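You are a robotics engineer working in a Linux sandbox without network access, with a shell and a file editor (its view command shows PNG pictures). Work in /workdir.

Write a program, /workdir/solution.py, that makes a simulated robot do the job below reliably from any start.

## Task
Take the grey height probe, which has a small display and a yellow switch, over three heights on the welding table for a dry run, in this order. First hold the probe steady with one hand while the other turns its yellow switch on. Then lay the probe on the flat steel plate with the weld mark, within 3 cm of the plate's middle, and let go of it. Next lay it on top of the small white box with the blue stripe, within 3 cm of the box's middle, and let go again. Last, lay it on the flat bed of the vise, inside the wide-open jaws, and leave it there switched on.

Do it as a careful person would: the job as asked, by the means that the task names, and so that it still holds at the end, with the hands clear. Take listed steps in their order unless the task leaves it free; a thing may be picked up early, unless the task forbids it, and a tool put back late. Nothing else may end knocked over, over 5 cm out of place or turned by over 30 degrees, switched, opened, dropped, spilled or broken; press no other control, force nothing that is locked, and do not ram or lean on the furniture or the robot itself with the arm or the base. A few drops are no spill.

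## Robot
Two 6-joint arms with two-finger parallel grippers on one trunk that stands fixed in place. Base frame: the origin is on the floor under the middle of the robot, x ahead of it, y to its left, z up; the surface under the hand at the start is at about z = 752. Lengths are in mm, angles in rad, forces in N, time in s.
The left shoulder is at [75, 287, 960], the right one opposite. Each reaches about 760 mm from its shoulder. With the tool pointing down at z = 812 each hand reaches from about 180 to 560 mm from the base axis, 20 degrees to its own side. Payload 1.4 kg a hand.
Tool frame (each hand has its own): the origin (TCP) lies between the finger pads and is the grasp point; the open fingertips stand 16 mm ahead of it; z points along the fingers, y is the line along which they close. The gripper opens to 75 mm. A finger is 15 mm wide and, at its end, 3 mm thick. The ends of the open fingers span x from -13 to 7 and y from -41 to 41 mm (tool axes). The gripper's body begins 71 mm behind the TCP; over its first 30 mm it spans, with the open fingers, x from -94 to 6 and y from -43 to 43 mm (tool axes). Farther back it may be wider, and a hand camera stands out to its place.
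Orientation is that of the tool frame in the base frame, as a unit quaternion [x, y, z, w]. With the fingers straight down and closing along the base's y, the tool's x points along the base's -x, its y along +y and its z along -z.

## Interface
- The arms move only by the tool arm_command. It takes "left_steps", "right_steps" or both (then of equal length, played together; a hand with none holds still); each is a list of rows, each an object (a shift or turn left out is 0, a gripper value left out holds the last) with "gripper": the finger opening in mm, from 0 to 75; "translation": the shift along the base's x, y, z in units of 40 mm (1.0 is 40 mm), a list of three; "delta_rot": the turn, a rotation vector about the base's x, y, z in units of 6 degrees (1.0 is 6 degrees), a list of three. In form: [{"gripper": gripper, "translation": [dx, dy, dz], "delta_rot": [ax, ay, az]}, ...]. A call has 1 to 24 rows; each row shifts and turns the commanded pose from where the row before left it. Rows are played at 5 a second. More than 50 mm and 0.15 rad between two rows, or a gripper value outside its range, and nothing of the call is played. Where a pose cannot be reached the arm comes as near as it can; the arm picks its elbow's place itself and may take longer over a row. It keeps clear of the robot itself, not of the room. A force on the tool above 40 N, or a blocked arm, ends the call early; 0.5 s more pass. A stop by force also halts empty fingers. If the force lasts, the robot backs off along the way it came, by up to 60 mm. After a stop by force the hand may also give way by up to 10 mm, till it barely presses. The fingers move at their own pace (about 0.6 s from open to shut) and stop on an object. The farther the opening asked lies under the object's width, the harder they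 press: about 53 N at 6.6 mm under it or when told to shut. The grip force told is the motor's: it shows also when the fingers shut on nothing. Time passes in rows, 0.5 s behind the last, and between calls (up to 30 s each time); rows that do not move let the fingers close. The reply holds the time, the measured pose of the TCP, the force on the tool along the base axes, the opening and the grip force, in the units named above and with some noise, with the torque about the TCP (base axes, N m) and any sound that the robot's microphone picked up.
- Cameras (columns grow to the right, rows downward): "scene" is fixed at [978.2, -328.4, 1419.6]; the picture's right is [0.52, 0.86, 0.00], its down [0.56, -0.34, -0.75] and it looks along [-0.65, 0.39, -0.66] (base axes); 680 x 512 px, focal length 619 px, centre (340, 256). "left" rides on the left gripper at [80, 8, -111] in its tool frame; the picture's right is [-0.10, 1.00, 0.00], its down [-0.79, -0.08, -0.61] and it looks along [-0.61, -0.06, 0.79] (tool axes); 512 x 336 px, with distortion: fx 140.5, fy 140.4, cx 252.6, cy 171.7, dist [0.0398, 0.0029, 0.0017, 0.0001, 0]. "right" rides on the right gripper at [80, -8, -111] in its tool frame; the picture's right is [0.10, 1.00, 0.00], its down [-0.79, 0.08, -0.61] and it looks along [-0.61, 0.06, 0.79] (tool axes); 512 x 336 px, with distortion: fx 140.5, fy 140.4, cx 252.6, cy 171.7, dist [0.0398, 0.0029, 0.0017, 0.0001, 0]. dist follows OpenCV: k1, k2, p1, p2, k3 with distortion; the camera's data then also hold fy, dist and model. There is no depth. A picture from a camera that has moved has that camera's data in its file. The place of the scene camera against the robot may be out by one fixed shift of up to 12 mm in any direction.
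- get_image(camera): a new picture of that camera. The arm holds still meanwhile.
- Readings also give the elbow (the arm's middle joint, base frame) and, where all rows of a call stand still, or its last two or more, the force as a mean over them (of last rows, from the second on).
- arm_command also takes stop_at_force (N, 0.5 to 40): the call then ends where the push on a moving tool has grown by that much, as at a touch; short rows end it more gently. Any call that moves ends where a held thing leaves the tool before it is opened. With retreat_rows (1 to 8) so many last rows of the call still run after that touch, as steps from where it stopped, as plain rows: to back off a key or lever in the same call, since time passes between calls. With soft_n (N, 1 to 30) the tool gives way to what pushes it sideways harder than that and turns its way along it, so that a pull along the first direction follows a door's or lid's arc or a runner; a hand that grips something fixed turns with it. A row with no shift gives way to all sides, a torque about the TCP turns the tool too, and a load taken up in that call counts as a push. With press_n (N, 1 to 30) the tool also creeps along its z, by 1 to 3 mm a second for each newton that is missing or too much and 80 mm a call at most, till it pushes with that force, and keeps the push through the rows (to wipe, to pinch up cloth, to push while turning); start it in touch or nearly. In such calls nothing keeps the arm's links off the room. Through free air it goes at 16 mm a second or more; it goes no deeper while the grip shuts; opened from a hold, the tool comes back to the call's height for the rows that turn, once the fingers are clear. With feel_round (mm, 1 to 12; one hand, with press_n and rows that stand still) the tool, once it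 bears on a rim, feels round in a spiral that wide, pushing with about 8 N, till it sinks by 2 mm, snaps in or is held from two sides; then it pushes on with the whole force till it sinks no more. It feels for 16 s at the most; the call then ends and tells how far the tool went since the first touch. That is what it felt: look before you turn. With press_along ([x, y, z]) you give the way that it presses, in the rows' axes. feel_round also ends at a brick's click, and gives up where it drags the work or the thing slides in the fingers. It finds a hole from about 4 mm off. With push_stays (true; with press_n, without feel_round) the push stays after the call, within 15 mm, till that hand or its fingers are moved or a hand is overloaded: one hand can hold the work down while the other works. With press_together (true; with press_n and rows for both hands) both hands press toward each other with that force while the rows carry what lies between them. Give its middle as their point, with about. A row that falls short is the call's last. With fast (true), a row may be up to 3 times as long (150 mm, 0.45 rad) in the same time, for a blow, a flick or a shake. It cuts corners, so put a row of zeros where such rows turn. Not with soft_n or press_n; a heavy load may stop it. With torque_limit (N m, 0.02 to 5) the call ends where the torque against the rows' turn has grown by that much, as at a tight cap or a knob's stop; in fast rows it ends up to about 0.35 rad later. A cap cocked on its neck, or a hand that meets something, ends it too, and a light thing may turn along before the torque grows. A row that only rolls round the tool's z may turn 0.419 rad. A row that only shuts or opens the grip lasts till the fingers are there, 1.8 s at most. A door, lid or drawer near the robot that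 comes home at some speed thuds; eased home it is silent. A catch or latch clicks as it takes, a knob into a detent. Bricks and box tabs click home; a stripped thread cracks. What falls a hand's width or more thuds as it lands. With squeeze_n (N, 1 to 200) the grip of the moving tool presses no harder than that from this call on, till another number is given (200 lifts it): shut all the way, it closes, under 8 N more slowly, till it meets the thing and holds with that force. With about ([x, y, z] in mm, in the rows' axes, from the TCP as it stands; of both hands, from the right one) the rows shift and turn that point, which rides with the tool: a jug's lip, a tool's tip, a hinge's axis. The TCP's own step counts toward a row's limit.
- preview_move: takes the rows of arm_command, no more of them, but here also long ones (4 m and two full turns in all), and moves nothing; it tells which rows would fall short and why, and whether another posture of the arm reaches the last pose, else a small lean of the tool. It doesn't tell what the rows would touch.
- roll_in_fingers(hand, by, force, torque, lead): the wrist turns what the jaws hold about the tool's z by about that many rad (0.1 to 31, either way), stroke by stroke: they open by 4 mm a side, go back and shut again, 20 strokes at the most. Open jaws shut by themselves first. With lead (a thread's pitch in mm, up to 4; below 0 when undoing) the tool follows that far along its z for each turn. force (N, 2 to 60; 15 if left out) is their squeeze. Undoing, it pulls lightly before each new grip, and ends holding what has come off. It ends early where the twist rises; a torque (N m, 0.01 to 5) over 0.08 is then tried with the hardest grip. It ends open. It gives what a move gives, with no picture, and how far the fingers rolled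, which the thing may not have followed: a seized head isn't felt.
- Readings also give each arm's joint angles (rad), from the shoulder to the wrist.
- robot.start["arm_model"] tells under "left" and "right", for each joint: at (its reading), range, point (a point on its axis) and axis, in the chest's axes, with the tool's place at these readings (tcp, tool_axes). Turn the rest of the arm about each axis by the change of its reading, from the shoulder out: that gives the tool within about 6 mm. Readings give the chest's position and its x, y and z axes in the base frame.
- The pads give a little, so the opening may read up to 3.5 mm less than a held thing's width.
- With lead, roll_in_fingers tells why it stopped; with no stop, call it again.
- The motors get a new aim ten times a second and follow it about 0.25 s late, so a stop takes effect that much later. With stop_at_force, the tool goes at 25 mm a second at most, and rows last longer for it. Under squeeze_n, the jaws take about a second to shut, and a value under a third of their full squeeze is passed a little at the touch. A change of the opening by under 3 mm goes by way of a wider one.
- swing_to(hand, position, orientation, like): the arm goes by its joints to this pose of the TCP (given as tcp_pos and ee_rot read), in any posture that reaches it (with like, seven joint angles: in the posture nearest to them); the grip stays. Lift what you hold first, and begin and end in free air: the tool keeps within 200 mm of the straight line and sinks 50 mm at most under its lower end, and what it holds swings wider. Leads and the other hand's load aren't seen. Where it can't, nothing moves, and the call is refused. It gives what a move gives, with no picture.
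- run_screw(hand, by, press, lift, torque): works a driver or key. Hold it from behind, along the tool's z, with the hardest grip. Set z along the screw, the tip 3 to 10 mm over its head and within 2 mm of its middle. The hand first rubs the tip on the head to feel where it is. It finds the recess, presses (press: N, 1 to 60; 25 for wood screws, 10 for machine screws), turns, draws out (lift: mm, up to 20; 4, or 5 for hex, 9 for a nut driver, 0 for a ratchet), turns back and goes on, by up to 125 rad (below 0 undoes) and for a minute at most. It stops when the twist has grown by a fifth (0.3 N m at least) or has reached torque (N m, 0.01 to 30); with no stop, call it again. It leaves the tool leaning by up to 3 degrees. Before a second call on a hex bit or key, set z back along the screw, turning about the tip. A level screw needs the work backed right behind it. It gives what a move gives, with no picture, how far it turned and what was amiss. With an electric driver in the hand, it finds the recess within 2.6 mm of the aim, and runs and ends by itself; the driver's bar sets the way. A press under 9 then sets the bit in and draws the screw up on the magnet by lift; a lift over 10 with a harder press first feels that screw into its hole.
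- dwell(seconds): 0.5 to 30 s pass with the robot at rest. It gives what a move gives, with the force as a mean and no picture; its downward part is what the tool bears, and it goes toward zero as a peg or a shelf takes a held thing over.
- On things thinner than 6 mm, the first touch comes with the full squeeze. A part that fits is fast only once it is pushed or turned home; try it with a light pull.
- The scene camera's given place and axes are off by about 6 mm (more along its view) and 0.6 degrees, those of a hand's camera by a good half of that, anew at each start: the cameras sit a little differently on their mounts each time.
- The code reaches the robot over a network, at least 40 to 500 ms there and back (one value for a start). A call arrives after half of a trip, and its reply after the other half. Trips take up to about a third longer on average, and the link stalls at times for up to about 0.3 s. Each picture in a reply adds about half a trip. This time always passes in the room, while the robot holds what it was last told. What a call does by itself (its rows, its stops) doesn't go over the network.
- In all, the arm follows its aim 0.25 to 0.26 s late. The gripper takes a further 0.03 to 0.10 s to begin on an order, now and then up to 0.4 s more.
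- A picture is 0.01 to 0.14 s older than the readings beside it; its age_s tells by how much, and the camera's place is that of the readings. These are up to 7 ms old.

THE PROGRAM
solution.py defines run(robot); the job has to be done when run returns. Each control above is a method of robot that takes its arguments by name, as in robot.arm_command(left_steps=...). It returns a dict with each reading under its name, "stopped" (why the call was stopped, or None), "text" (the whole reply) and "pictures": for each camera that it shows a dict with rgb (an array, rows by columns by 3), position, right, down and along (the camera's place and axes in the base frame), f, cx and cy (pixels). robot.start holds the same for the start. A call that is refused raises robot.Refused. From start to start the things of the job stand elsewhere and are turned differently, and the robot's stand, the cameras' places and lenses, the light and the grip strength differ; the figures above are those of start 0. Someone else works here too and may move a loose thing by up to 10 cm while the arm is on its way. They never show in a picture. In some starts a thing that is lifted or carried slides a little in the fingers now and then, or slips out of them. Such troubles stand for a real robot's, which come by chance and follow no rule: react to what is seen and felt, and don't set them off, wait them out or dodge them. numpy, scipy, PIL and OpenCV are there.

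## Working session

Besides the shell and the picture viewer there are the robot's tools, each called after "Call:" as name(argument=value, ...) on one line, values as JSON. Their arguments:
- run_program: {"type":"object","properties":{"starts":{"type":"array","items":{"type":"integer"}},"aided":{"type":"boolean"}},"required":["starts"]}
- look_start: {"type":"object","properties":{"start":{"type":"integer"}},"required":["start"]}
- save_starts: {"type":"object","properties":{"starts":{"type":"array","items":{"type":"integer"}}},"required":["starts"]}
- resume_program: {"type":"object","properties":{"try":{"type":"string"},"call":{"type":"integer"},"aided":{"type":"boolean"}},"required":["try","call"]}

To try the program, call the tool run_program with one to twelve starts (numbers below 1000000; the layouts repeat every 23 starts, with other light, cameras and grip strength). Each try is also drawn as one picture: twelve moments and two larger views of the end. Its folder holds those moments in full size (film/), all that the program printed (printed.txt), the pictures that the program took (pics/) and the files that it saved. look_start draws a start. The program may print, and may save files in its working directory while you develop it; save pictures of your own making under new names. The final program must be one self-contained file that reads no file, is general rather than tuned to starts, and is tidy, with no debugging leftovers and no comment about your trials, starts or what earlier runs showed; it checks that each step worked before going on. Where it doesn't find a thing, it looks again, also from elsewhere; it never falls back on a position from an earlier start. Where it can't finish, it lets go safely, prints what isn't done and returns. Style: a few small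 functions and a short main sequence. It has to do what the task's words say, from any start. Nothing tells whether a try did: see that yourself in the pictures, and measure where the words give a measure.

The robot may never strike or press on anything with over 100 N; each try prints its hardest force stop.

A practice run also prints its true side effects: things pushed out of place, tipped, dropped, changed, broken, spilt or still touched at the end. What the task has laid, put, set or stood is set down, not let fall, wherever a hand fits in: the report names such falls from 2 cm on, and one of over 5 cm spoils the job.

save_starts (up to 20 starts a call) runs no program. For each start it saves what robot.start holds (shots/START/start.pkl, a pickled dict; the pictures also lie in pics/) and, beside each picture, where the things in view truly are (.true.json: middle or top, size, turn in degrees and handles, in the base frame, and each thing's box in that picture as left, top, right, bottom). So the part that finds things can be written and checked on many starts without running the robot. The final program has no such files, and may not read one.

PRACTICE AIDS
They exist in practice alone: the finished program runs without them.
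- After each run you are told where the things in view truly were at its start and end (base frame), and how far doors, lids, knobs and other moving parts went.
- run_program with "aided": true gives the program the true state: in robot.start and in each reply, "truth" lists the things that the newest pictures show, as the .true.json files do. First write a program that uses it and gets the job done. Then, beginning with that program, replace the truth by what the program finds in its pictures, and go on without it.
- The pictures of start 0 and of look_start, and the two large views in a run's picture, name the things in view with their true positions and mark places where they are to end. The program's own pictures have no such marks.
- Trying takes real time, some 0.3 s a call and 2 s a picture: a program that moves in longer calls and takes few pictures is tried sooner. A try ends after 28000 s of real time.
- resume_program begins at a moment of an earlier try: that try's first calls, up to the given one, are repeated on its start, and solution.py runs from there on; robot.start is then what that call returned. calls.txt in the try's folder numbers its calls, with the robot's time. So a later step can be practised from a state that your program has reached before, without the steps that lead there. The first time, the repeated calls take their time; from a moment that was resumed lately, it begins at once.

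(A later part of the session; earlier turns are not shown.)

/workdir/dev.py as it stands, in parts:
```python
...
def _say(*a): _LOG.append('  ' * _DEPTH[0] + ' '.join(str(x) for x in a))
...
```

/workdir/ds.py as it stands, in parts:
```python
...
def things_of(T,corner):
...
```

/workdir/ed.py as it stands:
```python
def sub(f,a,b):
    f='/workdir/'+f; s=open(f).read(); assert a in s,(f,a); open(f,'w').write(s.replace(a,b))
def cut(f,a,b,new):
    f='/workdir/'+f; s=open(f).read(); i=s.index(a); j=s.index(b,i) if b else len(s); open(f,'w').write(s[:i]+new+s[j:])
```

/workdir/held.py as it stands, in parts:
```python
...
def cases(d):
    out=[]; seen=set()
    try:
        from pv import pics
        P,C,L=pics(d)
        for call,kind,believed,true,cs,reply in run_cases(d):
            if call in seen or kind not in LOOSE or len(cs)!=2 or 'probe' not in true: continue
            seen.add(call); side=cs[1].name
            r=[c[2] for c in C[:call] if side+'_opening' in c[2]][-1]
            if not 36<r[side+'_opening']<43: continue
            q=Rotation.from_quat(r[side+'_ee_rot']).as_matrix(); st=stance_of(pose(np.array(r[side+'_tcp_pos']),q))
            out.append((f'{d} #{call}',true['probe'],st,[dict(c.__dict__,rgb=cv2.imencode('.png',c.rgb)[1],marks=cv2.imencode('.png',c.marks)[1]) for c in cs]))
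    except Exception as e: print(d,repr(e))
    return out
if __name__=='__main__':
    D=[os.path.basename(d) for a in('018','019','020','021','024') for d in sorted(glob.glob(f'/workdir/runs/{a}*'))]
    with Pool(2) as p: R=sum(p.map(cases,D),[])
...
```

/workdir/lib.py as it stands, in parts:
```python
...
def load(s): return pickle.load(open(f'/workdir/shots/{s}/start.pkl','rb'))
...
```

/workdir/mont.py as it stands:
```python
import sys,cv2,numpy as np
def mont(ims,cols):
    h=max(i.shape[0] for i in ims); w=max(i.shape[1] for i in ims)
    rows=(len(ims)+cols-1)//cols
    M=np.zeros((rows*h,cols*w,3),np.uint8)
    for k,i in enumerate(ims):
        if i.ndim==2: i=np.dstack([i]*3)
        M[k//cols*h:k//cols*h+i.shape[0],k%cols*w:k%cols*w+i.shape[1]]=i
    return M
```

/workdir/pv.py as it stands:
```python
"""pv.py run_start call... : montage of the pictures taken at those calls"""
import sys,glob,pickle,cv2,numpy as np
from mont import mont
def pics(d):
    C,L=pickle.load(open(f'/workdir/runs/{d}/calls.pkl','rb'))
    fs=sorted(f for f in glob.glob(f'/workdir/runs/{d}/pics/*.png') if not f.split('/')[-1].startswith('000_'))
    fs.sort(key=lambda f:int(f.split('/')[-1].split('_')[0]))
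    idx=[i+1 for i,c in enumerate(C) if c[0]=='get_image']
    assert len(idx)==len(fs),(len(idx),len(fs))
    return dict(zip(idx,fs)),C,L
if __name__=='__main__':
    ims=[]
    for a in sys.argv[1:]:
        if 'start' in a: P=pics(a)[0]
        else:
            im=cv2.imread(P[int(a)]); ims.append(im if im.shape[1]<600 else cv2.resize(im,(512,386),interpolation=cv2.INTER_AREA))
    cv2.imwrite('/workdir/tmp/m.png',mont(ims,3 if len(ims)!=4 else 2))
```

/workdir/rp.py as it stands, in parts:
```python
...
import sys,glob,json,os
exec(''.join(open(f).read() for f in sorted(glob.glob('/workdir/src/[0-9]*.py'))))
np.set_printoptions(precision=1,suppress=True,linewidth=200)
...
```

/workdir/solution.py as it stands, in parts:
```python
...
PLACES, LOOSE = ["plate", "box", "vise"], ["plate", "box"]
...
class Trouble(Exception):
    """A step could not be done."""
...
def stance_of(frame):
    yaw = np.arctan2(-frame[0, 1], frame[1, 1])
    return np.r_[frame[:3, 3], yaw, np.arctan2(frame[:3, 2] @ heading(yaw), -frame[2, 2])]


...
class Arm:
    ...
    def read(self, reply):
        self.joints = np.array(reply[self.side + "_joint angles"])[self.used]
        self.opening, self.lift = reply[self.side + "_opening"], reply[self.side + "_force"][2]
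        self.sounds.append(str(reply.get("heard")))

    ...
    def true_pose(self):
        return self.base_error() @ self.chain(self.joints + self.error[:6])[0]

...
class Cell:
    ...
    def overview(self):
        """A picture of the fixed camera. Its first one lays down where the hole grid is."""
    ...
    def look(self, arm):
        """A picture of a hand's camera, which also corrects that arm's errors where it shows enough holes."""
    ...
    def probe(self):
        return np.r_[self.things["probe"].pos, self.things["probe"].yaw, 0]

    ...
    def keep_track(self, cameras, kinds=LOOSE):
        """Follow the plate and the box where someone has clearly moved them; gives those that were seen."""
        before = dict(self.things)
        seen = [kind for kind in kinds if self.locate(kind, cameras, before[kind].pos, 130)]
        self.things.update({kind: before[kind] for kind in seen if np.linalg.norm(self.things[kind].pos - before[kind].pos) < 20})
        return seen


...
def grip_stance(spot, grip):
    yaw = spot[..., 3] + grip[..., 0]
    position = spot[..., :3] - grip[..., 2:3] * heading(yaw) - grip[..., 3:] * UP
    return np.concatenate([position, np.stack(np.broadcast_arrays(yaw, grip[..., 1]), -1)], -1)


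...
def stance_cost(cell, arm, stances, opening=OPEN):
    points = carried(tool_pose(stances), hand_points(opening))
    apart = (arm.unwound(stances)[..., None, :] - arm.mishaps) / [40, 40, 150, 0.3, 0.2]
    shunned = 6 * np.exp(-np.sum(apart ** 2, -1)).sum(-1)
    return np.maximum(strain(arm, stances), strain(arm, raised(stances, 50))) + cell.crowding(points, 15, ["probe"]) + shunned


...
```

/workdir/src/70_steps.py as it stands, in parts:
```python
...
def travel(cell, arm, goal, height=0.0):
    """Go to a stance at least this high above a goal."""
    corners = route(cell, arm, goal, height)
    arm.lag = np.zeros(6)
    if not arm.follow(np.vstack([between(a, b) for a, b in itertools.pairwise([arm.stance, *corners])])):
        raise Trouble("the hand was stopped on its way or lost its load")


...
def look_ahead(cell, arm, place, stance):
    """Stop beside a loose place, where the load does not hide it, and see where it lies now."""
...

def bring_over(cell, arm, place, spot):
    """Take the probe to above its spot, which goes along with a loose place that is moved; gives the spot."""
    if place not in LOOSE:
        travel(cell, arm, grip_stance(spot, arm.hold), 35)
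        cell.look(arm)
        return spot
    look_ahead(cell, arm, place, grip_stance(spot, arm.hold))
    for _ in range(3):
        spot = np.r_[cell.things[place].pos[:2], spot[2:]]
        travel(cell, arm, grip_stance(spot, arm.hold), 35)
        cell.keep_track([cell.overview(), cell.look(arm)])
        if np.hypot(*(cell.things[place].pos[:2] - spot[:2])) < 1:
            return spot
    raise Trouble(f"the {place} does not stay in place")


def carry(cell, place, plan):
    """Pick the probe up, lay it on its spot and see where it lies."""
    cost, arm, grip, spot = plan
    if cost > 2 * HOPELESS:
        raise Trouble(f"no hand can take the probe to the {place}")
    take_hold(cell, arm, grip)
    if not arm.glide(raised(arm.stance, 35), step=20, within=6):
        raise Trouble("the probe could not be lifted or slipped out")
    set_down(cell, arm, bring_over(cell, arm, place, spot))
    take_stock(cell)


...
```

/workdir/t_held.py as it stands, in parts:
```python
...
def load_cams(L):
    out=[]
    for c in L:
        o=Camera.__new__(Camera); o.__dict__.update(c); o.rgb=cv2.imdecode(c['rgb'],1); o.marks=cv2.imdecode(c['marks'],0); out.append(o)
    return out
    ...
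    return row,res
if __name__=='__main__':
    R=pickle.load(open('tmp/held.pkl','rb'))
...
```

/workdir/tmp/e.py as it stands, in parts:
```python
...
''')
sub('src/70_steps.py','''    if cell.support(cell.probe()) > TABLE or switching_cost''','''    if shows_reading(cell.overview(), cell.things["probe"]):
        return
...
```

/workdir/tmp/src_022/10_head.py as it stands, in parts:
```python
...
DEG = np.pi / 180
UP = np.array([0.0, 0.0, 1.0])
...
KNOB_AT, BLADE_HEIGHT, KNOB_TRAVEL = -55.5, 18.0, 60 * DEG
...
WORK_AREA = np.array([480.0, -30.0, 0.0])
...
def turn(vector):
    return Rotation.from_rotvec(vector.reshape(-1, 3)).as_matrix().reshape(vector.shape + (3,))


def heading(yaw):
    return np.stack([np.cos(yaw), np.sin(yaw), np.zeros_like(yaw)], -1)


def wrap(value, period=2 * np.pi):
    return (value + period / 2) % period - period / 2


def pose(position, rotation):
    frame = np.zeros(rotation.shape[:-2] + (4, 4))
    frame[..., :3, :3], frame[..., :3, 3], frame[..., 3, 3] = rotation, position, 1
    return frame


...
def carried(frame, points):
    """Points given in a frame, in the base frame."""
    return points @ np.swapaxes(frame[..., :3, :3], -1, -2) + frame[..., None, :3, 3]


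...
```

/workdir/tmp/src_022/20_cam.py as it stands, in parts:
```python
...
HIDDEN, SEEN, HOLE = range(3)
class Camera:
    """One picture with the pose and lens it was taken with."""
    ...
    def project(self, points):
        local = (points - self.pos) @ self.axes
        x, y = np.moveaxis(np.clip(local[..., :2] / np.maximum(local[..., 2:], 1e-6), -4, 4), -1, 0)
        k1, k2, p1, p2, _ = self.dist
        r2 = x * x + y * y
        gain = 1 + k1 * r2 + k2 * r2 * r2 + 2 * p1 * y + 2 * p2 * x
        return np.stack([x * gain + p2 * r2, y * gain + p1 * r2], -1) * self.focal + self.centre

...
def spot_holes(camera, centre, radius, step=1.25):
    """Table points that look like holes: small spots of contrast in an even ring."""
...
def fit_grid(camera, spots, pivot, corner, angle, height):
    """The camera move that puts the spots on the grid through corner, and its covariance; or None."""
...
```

```bash
cd /workdir && cp -r src tmp/src_027 && python3 - <<'E'
from ed import *
cut('src/70_steps.py','def bring_over','def carry','''def check_hold(arm, cameras):
    """Note it where the pictures clearly show the probe at another place in the fingers."""


def bring_over(cell, arm, place, spot):
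    """Take the probe to above its spot, anew if a loose place was moved or the probe has slid; gives the spot."""
    if place in LOOSE:
        look_ahead(cell, arm, place, grip_stance(spot, arm.hold))
    reached = np.zeros(5)
    for _ in range(5):
        if place in LOOSE:
            spot = np.r_[cell.things[place].pos[:2], spot[2:]]
        if np.allclose(grip_stance(spot, arm.hold), reached, atol=1):
            return spot
        reached = grip_stance(spot, arm.hold)
        travel(cell, arm, reached, 35)
        cameras = [cell.overview(), cell.look(arm)]
        cell.keep_track(cameras, LOOSE if place in LOOSE else [])
        check_hold(arm, cameras)
    raise Trouble(f"the probe or the {place} does not stay in place")


''')
E
cat > dev_off.py <<'E'

# ================================================================ practice only: off-centre grips
_HELD, _KNOWN, _RNG = [], KNOWN, []
_carry, _take_hold, _check_hold = carry, take_hold, check_hold
_OFF = [0]
def carry(cell, place, plan):
    if not _RNG: _RNG.append(np.random.default_rng(int(abs(cell.robot.start['left_tcp_pos'][0]) * 1000)))
    for off in _RNG[0].permutation([-50, -45, -35, -25, 25, 35, 45, 50]):
        grip = plan.grip + [0, 0, off, 0]
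        costs = [stance_cost(cell, plan.arm, grip_stance(s, g)) for s in (cell.probe(), plan.spot) for g in (grip, plan.grip)]
        if abs(grip[2]) < 56 and max(costs[0] - costs[1], costs[2] - costs[3]) < 15:
            _say('OFFSET', off); _OFF[0] = off
            if _KNOWN: plan, _OFF[0] = plan._replace(grip=grip), 0
            break
    return _carry(cell, place, plan)
def take_hold(cell, arm, grip):
    off, _OFF[0] = _OFF[0], 0
    _take_hold(cell, arm, grip + [0, 0, off, 0]); arm.hold[2] -= off
def check_hold(arm, cams):
    _HELD.append((len(_CALLS), stance_of(arm.true_pose()), arm.hold.copy(), [dict(c.__dict__, rgb=cv2.imencode('.png', c.rgb)[1], marks=cv2.imencode('.png', c.marks)[1]) for c in cams]))
    pickle.dump(_HELD, open('held.pkl', 'wb'))
    before = arm.hold[2]; _check_hold(arm, cams); _say('HOLD', round(before), '->', round(arm.hold[2]))
E
cat > build.py <<'E'
import sys,glob
s=''.join(open(f).read() for f in sorted(glob.glob('/workdir/src/[0-9]*.py')))
if 'final' not in sys.argv: s+=open('/workdir/dev.py').read()
if 'drop' in sys.argv: s+=open('/workdir/dev_drop.py').read()
if 'known' in sys.argv or 'off' in sys.argv: s+=open('/workdir/dev_off.py').read().replace('[], KNOWN','[], '+str('known' in sys.argv))
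open('/workdir/solution.py','w').write(s); print(len(s.splitlines()),'lines')
E
python3 build.py known && python3 -c "import solution"
```

```text
1085 lines
```

Call:
run_program(starts=[100,101,102,103,105,106,107,108], aided=true)

```text
start 100: the program ran to its end; ended at 538 s after 273 calls; force stops 0; side effects: none; picture: runs/028_start100/film.png
truly, at the start (base frame, mm): laser height probe middle [681.0, 229.0, 767.0], turned 0.0 degrees; probe switch middle [625.0, 229.0, 789.0], turned to -0.0 degrees (shut 0.0, open 60.0); weld test plate middle [425.0, -12.0, 758.0], turned 161.0 degrees; nozzle box middle [347.0, -157.0, 777.0], turned 96.0 degrees; vise bed top [592.0, 59.0, 802.0], turned -90.0 degrees; pendant enabling button middle [505.0, 395.0, 796.0], slid to -0.0 (shut 0.0, open 3.0); pendant stop button middle [561.0, 371.0, 836.0], slid to 0.0 (shut 0.0, open 6.0); RUN key middle [489.0, 484.0, 812.0], slid to -0.0 (shut 0.0, open 2.0); clear spatter guard middle [519.0, -169.0, 787.0], turned -96.0 degrees; HOLD key middle [471.0, 506.0, 812.0], slid to -0.0 (shut 0.0, open 2.0); GAS key middle [453.0, 529.0, 812.0], slid to -0.0 (shut 0.0, open 2.0); SPEED key middle [511.0, 502.0, 812.0], slid to -0.0 (shut 0.0, open 2.0); vise jaw middle [592.0, -35.0, 822.0], slid to 30.0 (shut -70.0, open 36.0); CLEAR key middle [436.0, 551.0, 812.0], slid to -0.0 (shut 0.0, open 2.0); REC key middle [494.0, 524.0, 812.0], slid to -0.0 (shut 0.0, open 2.0); DEL key middle [476.0, 547.0, 812.0], slid to -0.0 (shut 0.0, open 2.0)
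truly, at the end (base frame, mm): laser height probe middle [597.0, 45.0, 817.0], turned -1.0 degrees; probe switch middle [542.0, 46.0, 839.0], turned to 60.0 degrees (shut 0.0, open 60.0); weld test plate middle [425.0, -12.0, 758.0], turned 161.0 degrees; nozzle box middle [347.0, -157.0, 777.0], turned 96.0 degrees; vise bed top [592.0, 59.0, 802.0], turned -90.0 degrees; HOLD key middle [471.0, 506.0, 812.0], slid to -0.0 (shut 0.0, open 2.0); GAS key middle [453.0, 529.0, 812.0], slid to -0.0 (shut 0.0, open 2.0); pendant enabling button middle [505.0, 395.0, 796.0], slid to -0.0 (shut 0.0, open 3.0); RUN key middle [489.0, 484.0, 812.0], slid to -0.0 (shut 0.0, open 2.0); CLEAR key middle [436.0, 551.0, 812.0], slid to -0.0 (shut 0.0, open 2.0); REC key middle [494.0, 524.0, 812.0], slid to -0.0 (shut 0.0, open 2.0); DEL key middle [476.0, 547.0, 812.0], slid to -0.0 (shut 0.0, open 2.0); SPEED key middle [511.0, 502.0, 812.0], slid to -0.0 (shut 0.0, open 2.0); HOME key middle [459.0, 569.0, 812.0], slid to -0.0 (shut 0.0, open 2.0); pendant stop button middle [561.0, 371.0, 836.0], slid to 0.0 (shut 0.0, open 6.0); X plus key middle [517.0, 542.0, 812.0], slid to -0.0 (shut 0.0, open 2.0)
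truly, parts that move: probe switch turns from 0 (shut) to 60 (open) degrees: -0 at the start, -0 to 60 on the way, 60 at the end; pendant enabling button slides from 0 (shut) to 3 (open) mm: -0 at the start, -0 to -0 on the way, -0 at the end; pendant stop button slides from 0 (shut) to 6 (open) mm: 0 at the start, 0 to 0 on the way, 0 at the end; RUN key slides from 0 (shut) to 2 (open) mm: -0 at the start, -0 to -0 on the way, -0 at the end; HOLD key slides from 0 (shut) to 2 (open) mm: -0 at the start, -0 to -0 on the way, -0 at the end; GAS key slides from 0 (shut) to 2 (open) mm: -0 at the start, -0 to -0 on the way, -0 at the end; SPEED key slides from 0 (shut) to 2 (open) mm: -0 at the start, -0 to -0 on the way, -0 at the end; vise jaw slides from -70 (shut) to 36 (open) mm: 30 at the start, 30 to 30 on the way, 30 at the end

start 101: the program ran to its end; ended at 552 s after 274 calls; force stops 0; side effects: none; picture: runs/028_start101/film.png
truly, at the start (base frame, mm): laser height probe middle [506.0, 221.0, 767.0], turned 0.0 degrees; probe switch middle [451.0, 221.0, 789.0], turned to -0.0 degrees (shut 0.0, open 60.0); weld test plate middle [351.0, 70.0, 758.0], turned -174.0 degrees; nozzle box middle [406.0, -104.0, 777.0], turned 179.0 degrees; vise bed top [595.0, 53.0, 802.0], turned -90.0 degrees; clear spatter guard middle [522.0, -175.0, 787.0], turned -96.0 degrees; vise screw middle [595.0, -219.0, 821.0], turned to 2700.0 degrees (shut 0.0, open 360.0); vise jaw middle [595.0, -41.0, 822.0], slid to 30.0 (shut -70.0, open 36.0); pendant enabling button middle [555.0, 345.0, 796.0], slid to -0.0 (shut 0.0, open 3.0); RUN key middle [538.0, 434.0, 812.0], slid to -0.0 (shut 0.0, open 2.0); machine vise middle [595.0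, -5.0, 798.0], turned -90.0 degrees; pendant stop button middle [610.0, 321.0, 836.0], slid to 0.0 (shut 0.0, open 6.0); HOLD key middle [521.0, 456.0, 812.0], slid to -0.0 (shut 0.0, open 2.0); GAS key middle [503.0, 479.0, 812.0], slid to -0.0 (shut 0.0, open 2.0); CLEAR key middle [486.0, 501.0, 812.0], slid to -0.0 (shut 0.0, open 2.0); SPEED key middle [561.0, 452.0, 812.0], slid to -0.0 (shut 0.0, open 2.0)
truly, at the end (base frame, mm): laser height probe middle [600.0, 35.0, 817.0], turned -1.0 degrees; probe switch middle [545.0, 36.0, 839.0], turned to 60.0 degrees (shut 0.0, open 60.0); weld test plate middle [351.0, 70.0, 758.0], turned -174.0 degrees; nozzle box middle [406.0, -104.0, 777.0], turned 179.0 degrees; vise bed top [595.0, 53.0, 802.0], turned -90.0 degrees; CLEAR key middle [486.0, 501.0, 812.0], slid to -0.0 (shut 0.0, open 2.0); GAS key middle [503.0, 479.0, 812.0], slid to -0.0 (shut 0.0, open 2.0); HOLD key middle [521.0, 456.0, 812.0], slid to -0.0 (shut 0.0, open 2.0); RUN key middle [538.0, 434.0, 812.0], slid to -0.0 (shut 0.0, open 2.0); HOME key middle [509.0, 519.0, 812.0], slid to -0.0 (shut 0.0, open 2.0); DEL key middle [526.0, 497.0, 812.0], slid to -0.0 (shut 0.0, open 2.0); REC key middle [544.0, 474.0, 812.0], slid to -0.0 (shut 0.0, open 2.0); pendant enabling button middle [555.0, 345.0, 796.0], slid to -0.0 (shut 0.0, open 3.0); SPEED key middle [561.0, 452.0, 812.0], slid to -0.0 (shut 0.0, open 2.0); Z plus key middle [531.0, 537.0, 812.0], slid to -0.0 (shut 0.0, open 2.0); Y plus key middle [549.0, 515.0, 812.0], slid to -0.0 (shut 0.0, open 2.0)
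truly, parts that move: probe switch turns from 0 (shut) to 60 (open) degrees: -0 at the start, -0 to 60 on the way, 60 at the end; vise screw turns from 0 (shut) to 360 (open) degrees: 2700 at the start, 2700 to 2700 on the way, 2700 at the end; vise jaw slides from -70 (shut) to 36 (open) mm: 30 at the start, 30 to 30 on the way, 30 at the end; pendant enabling button slides from 0 (shut) to 3 (open) mm: -0 at the start, -0 to -0 on the way, -0 at the end; RUN key slides from 0 (shut) to 2 (open) mm: -0 at the start, -0 to -0 on the way, -0 at the end; pendant stop button slides from 0 (shut) to 6 (open) mm: 0 at the start, 0 to 0 on the way, 0 at the end; HOLD key slides from 0 (shut) to 2 (open) mm: -0 at the start, -0 to -0 on the way, -0 at the end; GAS key slides from 0 (shut) to 2 (open) mm: -0 at the start, -0 to -0 on the way, -0 at the end

start 102: the program ran to its end; ended at 716 s after 363 calls; force stops 0; side effects: none; picture: runs/028_start102/film.png
truly, at the start (base frame, mm): laser height probe middle [691.0, 129.0, 767.0], turned 0.0 degrees; probe switch middle [635.0, 129.0, 789.0], turned to -0.0 degrees (shut 0.0, open 60.0); weld test plate middle [449.0, -43.0, 758.0], turned 13.0 degrees; nozzle box middle [458.0, -248.0, 777.0], turned -3.0 degrees; vise bed top [658.0, 9.0, 802.0], turned -90.0 degrees; pendant enabling button middle [555.0, 345.0, 796.0], slid to -0.0 (shut 0.0, open 3.0); pendant stop button middle [611.0, 321.0, 836.0], slid to 0.0 (shut 0.0, open 6.0); RUN key middle [538.0, 434.0, 812.0], slid to -0.0 (shut 0.0, open 2.0); HOLD key middle [521.0, 456.0, 812.0], slid to -0.0 (shut 0.0, open 2.0); clear spatter guard middle [585.0, -219.0, 787.0], turned -96.0 degrees; GAS key middle [503.0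, 479.0, 812.0], slid to -0.0 (shut 0.0, open 2.0); CLEAR key middle [486.0, 501.0, 812.0], slid to -0.0 (shut 0.0, open 2.0); SPEED key middle [561.0, 452.0, 812.0], slid to -0.0 (shut 0.0, open 2.0); REC key middle [544.0, 474.0, 812.0], slid to -0.0 (shut 0.0, open 2.0)
truly, at the end (base frame, mm): laser height probe middle [672.0, -8.0, 817.0], turned 179.0 degrees; probe switch middle [727.0, -9.0, 839.0], turned to 60.0 degrees (shut 0.0, open 60.0); weld test plate middle [449.0, -43.0, 758.0], turned 13.0 degrees; nozzle box middle [458.0, -248.0, 777.0], turned -3.0 degrees; vise bed top [658.0, 9.0, 802.0], turned -90.0 degrees; CLEAR key middle [486.0, 501.0, 812.0], slid to -0.0 (shut 0.0, open 2.0); GAS key middle [503.0, 479.0, 812.0], slid to -0.0 (shut 0.0, open 2.0); HOLD key middle [521.0, 456.0, 812.0], slid to -0.0 (shut 0.0, open 2.0); RUN key middle [538.0, 434.0, 812.0], slid to -0.0 (shut 0.0, open 2.0); HOME key middle [509.0, 519.0, 812.0], slid to -0.0 (shut 0.0, open 2.0); DEL key middle [526.0, 497.0, 812.0], slid to -0.0 (shut 0.0, open 2.0); REC key middle [544.0, 474.0, 812.0], slid to -0.0 (shut 0.0, open 2.0); pendant enabling button middle [555.0, 345.0, 796.0], slid to -0.0 (shut 0.0, open 3.0); SPEED key middle [561.0, 452.0, 812.0], slid to -0.0 (shut 0.0, open 2.0); Z plus key middle [532.0, 537.0, 812.0], slid to -0.0 (shut 0.0, open 2.0); Y plus key middle [549.0, 514.0, 812.0], slid to -0.0 (shut 0.0, open 2.0)
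truly, parts that move: probe switch turns from 0 (shut) to 60 (open) degrees: -0 at the start, -0 to 60 on the way, 60 at the end; pendant enabling button slides from 0 (shut) to 3 (open) mm: -0 at the start, -0 to -0 on the way, -0 at the end; pendant stop button slides from 0 (shut) to 6 (open) mm: 0 at the start, 0 to 0 on the way, 0 at the end; RUN key slides from 0 (shut) to 2 (open) mm: -0 at the start, -0 to -0 on the way, -0 at the end; HOLD key slides from 0 (shut) to 2 (open) mm: -0 at the start, -0 to -0 on the way, -0 at the end; GAS key slides from 0 (shut) to 2 (open) mm: -0 at the start, -0 to -0 on the way, -0 at the end; CLEAR key slides from 0 (shut) to 2 (open) mm: -0 at the start, -0 to -0 on the way, -0 at the end; SPEED key slides from 0 (shut) to 2 (open) mm: -0 at the start, -0 to -0 on the way, -0 at the end

start 103: the program ran to its end; ended at 519 s after 277 calls; force stops 0; side effects: none; picture: runs/028_start103/film.png
truly, at the start (base frame, mm): laser height probe middle [589.0, 99.0, 767.0], turned 0.0 degrees; probe switch middle [533.0, 99.0, 789.0], turned to -0.0 degrees (shut 0.0, open 60.0); weld test plate middle [366.0, -223.0, 758.0], turned -79.0 degrees; nozzle box middle [517.0, -226.0, 777.0], turned 82.0 degrees; vise bed top [645.0, -143.0, 802.0], turned -90.0 degrees; CLEAR key middle [536.0, 501.0, 812.0], slid to -0.0 (shut 0.0, open 2.0); GAS key middle [553.0, 479.0, 812.0], slid to -0.0 (shut 0.0, open 2.0); HOME key middle [559.0, 519.0, 812.0], slid to -0.0 (shut 0.0, open 2.0); HOLD key middle [571.0, 456.0, 812.0], slid to -0.0 (shut 0.0, open 2.0); DEL key middle [576.0, 497.0, 812.0], slid to -0.0 (shut 0.0, open 2.0); RUN key middle [588.0, 434.0, 812.0], slid to -0.0 (shut 0.0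, open 2.0); REC key middle [594.0, 474.0, 812.0], slid to -0.0 (shut 0.0, open 2.0); Z plus key middle [582.0, 537.0, 812.0], slid to -0.0 (shut 0.0, open 2.0); Y plus key middle [599.0, 514.0, 812.0], slid to -0.0 (shut 0.0, open 2.0); SPEED key middle [611.0, 452.0, 812.0], slid to -0.0 (shut 0.0, open 2.0); X plus key middle [617.0, 492.0, 812.0], slid to -0.0 (shut 0.0, open 2.0)
truly, at the end (base frame, mm): laser height probe middle [650.0, -158.0, 817.0], turned -179.0 degrees; probe switch middle [706.0, -157.0, 839.0], turned to 60.0 degrees (shut 0.0, open 60.0); weld test plate middle [366.0, -223.0, 758.0], turned -79.0 degrees; nozzle box middle [517.0, -226.0, 777.0], turned 82.0 degrees; vise bed top [645.0, -143.0, 802.0], turned -90.0 degrees; CLEAR key middle [536.0, 501.0, 812.0], slid to -0.0 (shut 0.0, open 2.0); GAS key middle [553.0, 479.0, 812.0], slid to -0.0 (shut 0.0, open 2.0); HOLD key middle [571.0, 456.0, 812.0], slid to -0.0 (shut 0.0, open 2.0); clear spatter guard middle [572.0, -371.0, 787.0], turned -96.0 degrees; HOME key middle [559.0, 519.0, 812.0], slid to -0.0 (shut 0.0, open 2.0); RUN key middle [588.0, 434.0, 812.0], slid to -0.0 (shut 0.0, open 2.0); DEL key middle [576.0, 497.0, 812.0], slid to -0.0 (shut 0.0, open 2.0); REC key middle [594.0, 474.0, 812.0], slid to -0.0 (shut 0.0, open 2.0); pendant enabling button middle [605.0, 345.0, 796.0], slid to -0.0 (shut 0.0, open 3.0); SPEED key middle [611.0, 452.0, 812.0], slid to -0.0 (shut 0.0, open 2.0); Z plus key middle [582.0, 537.0, 812.0], slid to -0.0 (shut 0.0, open 2.0)
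truly, parts that move: probe switch turns from 0 (shut) to 60 (open) degrees: -0 at the start, -0 to 60 on the way, 60 at the end; CLEAR key slides from 0 (shut) to 2 (open) mm: -0 at the start, -0 to -0 on the way, -0 at the end; GAS key slides from 0 (shut) to 2 (open) mm: -0 at the start, -0 to -0 on the way, -0 at the end; HOME key slides from 0 (shut) to 2 (open) mm: -0 at the start, -0 to -0 on the way, -0 at the end; HOLD key slides from 0 (shut) to 2 (open) mm: -0 at the start, -0 to -0 on the way, -0 at the end; DEL key slides from 0 (shut) to 2 (open) mm: -0 at the start, -0 to -0 on the way, -0 at the end; RUN key slides from 0 (shut) to 2 (open) mm: -0 at the start, -0 to -0 on the way, -0 at the end; REC key slides from 0 (shut) to 2 (open) mm: -0 at the start, -0 to -0 on the way, -0 at the end

start 105: the program ran to its end; ended at 563 s after 275 calls; force stops 0; side effects: none; picture: runs/028_start105/film.png
truly, at the start (base frame, mm): laser height probe middle [638.0, 131.0, 767.0], turned 0.0 degrees; probe switch middle [582.0, 131.0, 789.0], turned to -0.0 degrees (shut 0.0, open 60.0); weld test plate middle [312.0, 37.0, 758.0], turned 70.0 degrees; nozzle box middle [397.0, -179.0, 777.0], turned 148.0 degrees; vise bed top [652.0, 9.0, 802.0], turned -90.0 degrees; pendant enabling button middle [555.0, 345.0, 796.0], slid to -0.0 (shut 0.0, open 3.0); pendant stop button middle [611.0, 321.0, 836.0], slid to 0.0 (shut 0.0, open 6.0); RUN key middle [538.0, 434.0, 812.0], slid to -0.0 (shut 0.0, open 2.0); clear spatter guard middle [579.0, -219.0, 787.0], turned -96.0 degrees; HOLD key middle [521.0, 456.0, 812.0], slid to -0.0 (shut 0.0, open 2.0); GAS key middle [503.0, 479.0, 812.0], slid to -0.0 (shut 0.0,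 open 2.0); CLEAR key middle [486.0, 501.0, 812.0], slid to -0.0 (shut 0.0, open 2.0); SPEED key middle [561.0, 452.0, 812.0], slid to -0.0 (shut 0.0, open 2.0); REC key middle [544.0, 474.0, 812.0], slid to -0.0 (shut 0.0, open 2.0); vise jaw middle [652.0, -85.0, 822.0], slid to 30.0 (shut -70.0, open 36.0)
truly, at the end (base frame, mm): laser height probe middle [659.0, -9.0, 817.0], turned 179.0 degrees; probe switch middle [715.0, -10.0, 839.0], turned to 60.0 degrees (shut 0.0, open 60.0); weld test plate middle [312.0, 37.0, 758.0], turned 70.0 degrees; nozzle box middle [397.0, -179.0, 777.0], turned 148.0 degrees; vise bed top [652.0, 9.0, 802.0], turned -90.0 degrees; CLEAR key middle [486.0, 501.0, 812.0], slid to -0.0 (shut 0.0, open 2.0); GAS key middle [503.0, 479.0, 812.0], slid to -0.0 (shut 0.0, open 2.0); HOLD key middle [521.0, 456.0, 812.0], slid to -0.0 (shut 0.0, open 2.0); RUN key middle [538.0, 434.0, 812.0], slid to -0.0 (shut 0.0, open 2.0); HOME key middle [509.0, 519.0, 812.0], slid to -0.0 (shut 0.0, open 2.0); DEL key middle [526.0, 497.0, 812.0], slid to -0.0 (shut 0.0, open 2.0); REC key middle [544.0, 474.0, 812.0], slid to -0.0 (shut 0.0, open 2.0); pendant enabling button middle [555.0, 345.0, 796.0], slid to -0.0 (shut 0.0, open 3.0); SPEED key middle [561.0, 452.0, 812.0], slid to -0.0 (shut 0.0, open 2.0); Z plus key middle [532.0, 537.0, 812.0], slid to -0.0 (shut 0.0, open 2.0); Y plus key middle [549.0, 514.0, 812.0], slid to -0.0 (shut 0.0, open 2.0)
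truly, parts that move: probe switch turns from 0 (shut) to 60 (open) degrees: -0 at the start, -0 to 60 on the way, 60 at the end; pendant enabling button slides from 0 (shut) to 3 (open) mm: -0 at the start, -0 to -0 on the way, -0 at the end; pendant stop button slides from 0 (shut) to 6 (open) mm: 0 at the start, 0 to 0 on the way, 0 at the end; RUN key slides from 0 (shut) to 2 (open) mm: -0 at the start, -0 to -0 on the way, -0 at the end; HOLD key slides from 0 (shut) to 2 (open) mm: -0 at the start, -0 to -0 on the way, -0 at the end; GAS key slides from 0 (shut) to 2 (open) mm: -0 at the start, -0 to -0 on the way, -0 at the end; CLEAR key slides from 0 (shut) to 2 (open) mm: -0 at the start, -0 to -0 on the way, -0 at the end; SPEED key slides from 0 (shut) to 2 (open) mm: -0 at the start, -0 to -0 on the way, -0 at the end

start 106: the program ran to its end; ended at 575 s after 288 calls; force stops 0; side effects: none; picture: runs/028_start106/film.png
truly, at the start (base frame, mm): laser height probe middle [546.0, 186.0, 767.0], turned 0.0 degrees; probe switch middle [491.0, 186.0, 789.0], turned to -0.0 degrees (shut 0.0, open 60.0); weld test plate middle [330.0, 112.0, 758.0], turned 6.0 degrees; nozzle box middle [321.0, -178.0, 777.0], turned 33.0 degrees; vise bed top [595.0, -2.0, 802.0], turned -90.0 degrees; clear spatter guard middle [522.0, -230.0, 787.0], turned -96.0 degrees; vise screw middle [595.0, -274.0, 821.0], turned to 2700.0 degrees (shut 0.0, open 360.0); vise jaw middle [595.0, -96.0, 822.0], slid to 30.0 (shut -70.0, open 36.0); machine vise middle [595.0, -60.0, 798.0], turned -90.0 degrees; pendant enabling button middle [555.0, 395.0, 796.0], slid to -0.0 (shut 0.0, open 3.0); pendant stop button middle [610.0,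 371.0, 836.0], slid to 0.0 (shut 0.0, open 6.0)
truly, at the end (base frame, mm): laser height probe middle [600.0, -22.0, 817.0], turned 179.0 degrees; probe switch middle [656.0, -23.0, 839.0], turned to 60.0 degrees (shut 0.0, open 60.0); weld test plate middle [330.0, 112.0, 758.0], turned 6.0 degrees; nozzle box middle [321.0, -178.0, 777.0], turned 33.0 degrees; vise bed top [595.0, -2.0, 802.0], turned -90.0 degrees; CLEAR key middle [486.0, 551.0, 812.0], slid to -0.0 (shut 0.0, open 2.0); GAS key middle [503.0, 529.0, 812.0], slid to -0.0 (shut 0.0, open 2.0); HOLD key middle [521.0, 506.0, 812.0], slid to -0.0 (shut 0.0, open 2.0); RUN key middle [538.0, 484.0, 812.0], slid to -0.0 (shut 0.0, open 2.0); pendant enabling button middle [555.0, 395.0, 796.0], slid to -0.0 (shut 0.0, open 3.0); clear spatter guard middle [522.0, -230.0, 787.0], turned -96.0 degrees; HOME key middle [509.0, 569.0, 812.0], slid to -0.0 (shut 0.0, open 2.0); DEL key middle [526.0, 547.0, 812.0], slid to -0.0 (shut 0.0, open 2.0); REC key middle [544.0, 524.0, 812.0], slid to -0.0 (shut 0.0, open 2.0); SPEED key middle [561.0, 502.0, 812.0], slid to -0.0 (shut 0.0, open 2.0); pendant stop button middle [610.0, 371.0, 836.0], slid to 0.0 (shut 0.0, open 6.0)
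truly, parts that move: probe switch turns from 0 (shut) to 60 (open) degrees: -0 at the start, -0 to 60 on the way, 60 at the end; vise screw turns from 0 (shut) to 360 (open) degrees: 2700 at the start, 2700 to 2700 on the way, 2700 at the end; vise jaw slides from -70 (shut) to 36 (open) mm: 30 at the start, 30 to 30 on the way, 30 at the end; pendant enabling button slides from 0 (shut) to 3 (open) mm: -0 at the start, -0 to -0 on the way, -0 at the end; pendant stop button slides from 0 (shut) to 6 (open) mm: 0 at the start, 0 to 0 on the way, 0 at the end; RUN key slides from 0 (shut) to 2 (open) mm: -0 at the start, -0 to -0 on the way, -0 at the end; HOLD key slides from 0 (shut) to 2 (open) mm: -0 at the start, -0 to -0 on the way, -0 at the end; SPEED key slides from 0 (shut) to 2 (open) mm: -0 at the start, -0 to -0 on the way, -0 at the end

start 107: the program ran to its end; ended at 514 s after 279 calls; force stops 0; side effects: none; picture: runs/028_start107/film.png
truly, at the start (base frame, mm): laser height probe middle [601.0, 183.0, 767.0], turned 0.0 degrees; probe switch middle [545.0, 183.0, 789.0], turned to -0.0 degrees (shut 0.0, open 60.0); weld test plate middle [380.0, 40.0, 758.0], turned 14.0 degrees; nozzle box middle [533.0, -128.0, 777.0], turned -178.0 degrees; vise bed top [745.0, 9.0, 802.0], turned -90.0 degrees; pendant enabling button middle [555.0, 345.0, 796.0], slid to -0.0 (shut 0.0, open 3.0); pendant stop button middle [611.0, 321.0, 836.0], slid to 0.0 (shut 0.0, open 6.0); RUN key middle [538.0, 434.0, 812.0], slid to -0.0 (shut 0.0, open 2.0); HOLD key middle [521.0, 456.0, 812.0], slid to -0.0 (shut 0.0, open 2.0); GAS key middle [503.0, 479.0, 812.0], slid to -0.0 (shut 0.0, open 2.0); CLEAR key middle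 [486.0, 501.0, 812.0], slid to -0.0 (shut 0.0, open 2.0); SPEED key middle [561.0, 452.0, 812.0], slid to -0.0 (shut 0.0, open 2.0)
truly, at the end (base frame, mm): laser height probe middle [749.0, -1.0, 817.0], turned -178.0 degrees; probe switch middle [805.0, 1.0, 839.0], turned to 60.0 degrees (shut 0.0, open 60.0); weld test plate middle [380.0, 40.0, 758.0], turned 14.0 degrees; nozzle box middle [533.0, -128.0, 777.0], turned -178.0 degrees; vise bed top [745.0, 9.0, 802.0], turned -90.0 degrees; CLEAR key middle [486.0, 501.0, 812.0], slid to -0.0 (shut 0.0, open 2.0); GAS key middle [503.0, 479.0, 812.0], slid to -0.0 (shut 0.0, open 2.0); HOLD key middle [521.0, 456.0, 812.0], slid to -0.0 (shut 0.0, open 2.0); RUN key middle [538.0, 434.0, 812.0], slid to -0.0 (shut 0.0, open 2.0); HOME key middle [509.0, 519.0, 812.0], slid to -0.0 (shut 0.0, open 2.0); DEL key middle [526.0, 497.0, 812.0], slid to -0.0 (shut 0.0, open 2.0); REC key middle [544.0, 474.0, 812.0], slid to -0.0 (shut 0.0, open 2.0); pendant enabling button middle [555.0, 345.0, 796.0], slid to -0.0 (shut 0.0, open 3.0); SPEED key middle [561.0, 452.0, 812.0], slid to -0.0 (shut 0.0, open 2.0); Z plus key middle [532.0, 537.0, 812.0], slid to -0.0 (shut 0.0, open 2.0); Y plus key middle [549.0, 514.0, 812.0], slid to -0.0 (shut 0.0, open 2.0)
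truly, parts that move: probe switch turns from 0 (shut) to 60 (open) degrees: -0 at the start, -0 to 60 on the way, 60 at the end; pendant enabling button slides from 0 (shut) to 3 (open) mm: -0 at the start, -0 to -0 on the way, -0 at the end; pendant stop button slides from 0 (shut) to 6 (open) mm: 0 at the start, 0 to 0 on the way, 0 at the end; RUN key slides from 0 (shut) to 2 (open) mm: -0 at the start, -0 to -0 on the way, -0 at the end; HOLD key slides from 0 (shut) to 2 (open) mm: -0 at the start, -0 to -0 on the way, -0 at the end; GAS key slides from 0 (shut) to 2 (open) mm: -0 at the start, -0 to -0 on the way, -0 at the end; CLEAR key slides from 0 (shut) to 2 (open) mm: -0 at the start, -0 to -0 on the way, -0 at the end; SPEED key slides from 0 (shut) to 2 (open) mm: -0 at the start, -0 to -0 on the way, -0 at the end

start 108: the program ran to its end; ended at 506 s after 268 calls; force stops 0; side effects: none; picture: runs/028_start108/film.png
truly, at the start (base frame, mm): laser height probe middle [382.0, 87.0, 767.0], turned 0.0 degrees; probe switch middle [326.0, 87.0, 789.0], turned to -0.0 degrees (shut 0.0, open 60.0); weld test plate middle [264.0, -59.0, 758.0], turned -33.0 degrees; nozzle box middle [375.0, -214.0, 777.0], turned -15.0 degrees; vise bed top [556.0, -41.0, 802.0], turned -90.0 degrees; clear spatter guard middle [483.0, -269.0, 787.0], turned -96.0 degrees; vise jaw middle [556.0, -135.0, 822.0], slid to 30.0 (shut -70.0, open 36.0); machine vise middle [556.0, -99.0, 798.0], turned -90.0 degrees; vise screw middle [556.0, -313.0, 821.0], turned to 2700.0 degrees (shut 0.0, open 360.0); pendant enabling button middle [555.0, 295.0, 796.0], slid to -0.0 (shut 0.0, open 3.0); pendant stop button middle [610.0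, 271.0, 836.0], slid to 0.0 (shut 0.0, open 6.0)
truly, at the end (base frame, mm): laser height probe middle [555.0, -53.0, 817.0], turned 2.0 degrees; probe switch middle [500.0, -55.0, 839.0], turned to 60.0 degrees (shut 0.0, open 60.0); weld test plate middle [264.0, -59.0, 758.0], turned -33.0 degrees; nozzle box middle [370.0, -313.0, 777.0], turned -13.0 degrees; vise bed top [556.0, -41.0, 802.0], turned -90.0 degrees; CLEAR key middle [486.0, 451.0, 812.0], slid to -0.0 (shut 0.0, open 2.0); GAS key middle [503.0, 429.0, 812.0], slid to -0.0 (shut 0.0, open 2.0); HOLD key middle [521.0, 406.0, 812.0], slid to -0.0 (shut 0.0, open 2.0); HOME key middle [509.0, 469.0, 812.0], slid to -0.0 (shut 0.0, open 2.0); clear spatter guard middle [483.0, -269.0, 787.0], turned -96.0 degrees; DEL key middle [526.0, 447.0, 812.0], slid to -0.0 (shut 0.0, open 2.0); RUN key middle [538.0, 384.0, 812.0], slid to -0.0 (shut 0.0, open 2.0); REC key middle [544.0, 424.0, 812.0], slid to -0.0 (shut 0.0, open 2.0); Z plus key middle [532.0, 487.0, 812.0], slid to -0.0 (shut 0.0, open 2.0); SPEED key middle [561.0, 402.0, 812.0], slid to -0.0 (shut 0.0, open 2.0); Y plus key middle [549.0, 464.0, 812.0], slid to -0.0 (shut 0.0, open 2.0)
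truly, parts that move: probe switch turns from 0 (shut) to 60 (open) degrees: -0 at the start, -0 to 60 on the way, 60 at the end; vise jaw slides from -70 (shut) to 36 (open) mm: 30 at the start, 30 to 30 on the way, 30 at the end; vise screw turns from 0 (shut) to 360 (open) degrees: 2700 at the start, 2700 to 2700 on the way, 2700 at the end; pendant enabling button slides from 0 (shut) to 3 (open) mm: -0 at the start, -0 to -0 on the way, -0 at the end; pendant stop button slides from 0 (shut) to 6 (open) mm: 0 at the start, 0 to 0 on the way, 0 at the end; RUN key slides from 0 (shut) to 2 (open) mm: -0 at the start, -0 to -0 on the way, -0 at the end; HOLD key slides from 0 (shut) to 2 (open) mm: -0 at the start, -0 to -0 on the way, -0 at the end; GAS key slides from 0 (shut) to 2 (open) mm: -0 at the start, -0 to -0 on the way, -0 at the end
```

```bash
cd /workdir && cat > t_held2.py <<'E'
from t_held import *
from pv import pics
def new_cases(runs):
    out=[]
    for d in [os.path.basename(d) for a in runs for d in sorted(glob.glob(f'/workdir/runs/{a}*'))]:
        P,C,L=pics(d); cam=Camera(dict(rgb=cv2.imread(P[1])[...,::-1],**__import__('json').load(open(P[1][:-3]+'json'))))
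        corner=-fit_grid(cam,spot_holes(cam,WORK_AREA,600),cam.pos,0,2*DEG,24)[0][:2]
        for call,st,hold,cs in pickle.load(open(f'/workdir/runs/{d}/held.pkl','rb')):
            T={}
            for c in C[:call]:
                for t in c[2].get('truth') or []: T[t['name']]=t
            out.append((f'{d} #{call}',things_of(T,corner)['probe'],st,cs,hold))
    return out
if __name__=='__main__':
    R=new_cases(sys.argv[1:]); pickle.dump(R,open('tmp/held2.pkl','wb')); I=[]
    for name,T,st,cs,hold in R:
        top=st[:3]+hold[2]*heading(st[3])+hold[3]*UP; d=T.pos-top
        print(name,'hold',(hold/[DEG,DEG,1,1]).round(),'true-expected',np.round([d@heading(st[3]),d@heading(st[3]+np.pi/2),d[2],wrap(T.yaw-st[3]+hold[0])/DEG]),'tilt',T.score)
        c=load_cams(cs)[1]; im=c.rgb[...,::-1].copy(); im[c.marks==HIDDEN]//=2; im[c.marks==HIDDEN,2]+=60
        for p in c.project(carried(pose(top,turn((st[3]-hold[0])*UP)),np.array([[-20,-11,0],[-20,11,0],[48,-11,0],[48,11,0],[KNOB_AT,0,6]]))): cv2.circle(im,tuple(int(v) for v in p),2,(255,0,255),-1)
        im=np.ascontiguousarray(im[:240,156:356]); cv2.putText(im,name[9:]+f' {hold[1]/DEG:.0f}/{hold[2]:.0f}',(2,232),0,.45,(0,255,255),1); I.append(im)
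    I+=[0*I[0]]*(-len(I)%9); cv2.imwrite('tmp/m.png',np.vstack([np.hstack(I[k:k+9]) for k in range(0,len(I),9)]))
E
OMP_NUM_THREADS=1 python3 t_held2.py 028 | sed 's/028_start//; s/true-expected//; s/\. */ /g'
```

```text
100 #47 hold [  0 50 -35 9 ]  [-1 1 0 1 ] tilt 1
100 #149 hold [180 0 38 8 ]  [-1 1 -1 0 ] tilt 0
100 #201 hold [180 0 -35 8 ]  [-2 -1 0 0 ] tilt 1
100 #245 hold [ 0 32 45 9 ]  [-0 -0 -2 -1 ] tilt 1
101 #41 hold [ 0 0 47 8 ]  [ 2 1 1 -0 ] tilt 1
101 #139 hold [  0 0 -45 8 ]  [-0 0 -1 1 ] tilt 1
101 #194 hold [ 0 0 45 9 ]  [ 1 -2 -3 0 ] tilt 5
101 #245 hold [  0 50 -12 8 ]  [-1 -2 0 -0 ] tilt 1
102 #48 hold [  0 50 -25 11 ]  [ 1 -1 -1 -0 ] tilt 1
102 #123 hold [180 0 -45 9 ]  [-2 -0 -0 0 ] tilt 1
102 #227 hold [180 12 45 8 ]  [ 1 -2 -2 -1 ] tilt 1
102 #279 hold [180 0 36 10 ]  [ 3 -1 1 -0 ] tilt 0
102 #324 hold [180 50 50 8 ]  [-1 -2 -7 1 ] tilt 8
103 #42 hold [ 0 50 35 7 ]  [-3 1 -1 -0 ] tilt 3
103 #147 hold [180 0 -46 10 ]  [-2 -1 -1 -1 ] tilt 1
103 #199 hold [  0 0 -36 9 ]  [ 2 -1 -0 0 ] tilt 1
103 #248 hold [180 50 -26 7 ]  [ 0 -2 -2 1 ] tilt 2
105 #45 hold [ 0 50 44 8 ]  [-0 1 -2 -0 ] tilt 2
105 #144 hold [  0 0 -34 10 ]  [ 0 1 -1 -0 ] tilt 1
105 #199 hold [180 0 -45 8 ]  [ 3 -2 0 -1 ] tilt 0
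105 #244 hold [180 50 49 9 ]  [ 0 -1 -2 0 ] tilt 2
106 #43 hold [ 0 12 45 8 ]  [ 2 -0 -0 0 ] tilt 1
106 #158 hold [180 0 50 9 ]  [ 1 -1 -1 1 ] tilt 1
106 #211 hold [ 0 0 35 10 ]  [-1 -2 1 -1 ] tilt 0
106 #258 hold [180 50 48 9 ]  [-3 -2 0 0 ] tilt 1
107 #43 hold [ 0 24 36 8 ]  [ 0 -1 -0 -0 ] tilt 1
107 #143 hold [180 0 -45 9 ]  [ 2 -1 -5 -0 ] tilt 3
107 #195 hold [180 12 47 8 ]  [-0 -1 -2 1 ] tilt 2
107 #243 hold [180 67 42 8 ]  [ 1 -1 -2 1 ] tilt 3
108 #42 hold [ 0 0 47 10 ]  [ 1 1 -1 -0 ] tilt 1
108 #140 hold [  0 0 -36 9 ]  [ 3 -0 0 -0 ] tilt 0
108 #196 hold [ 0 0 25 8 ]  [ 0 1 -0 0 ] tilt 1
108 #238 hold [ 0 24 49 8 ]  [ 1 -1 -1 1 ] tilt 1
```

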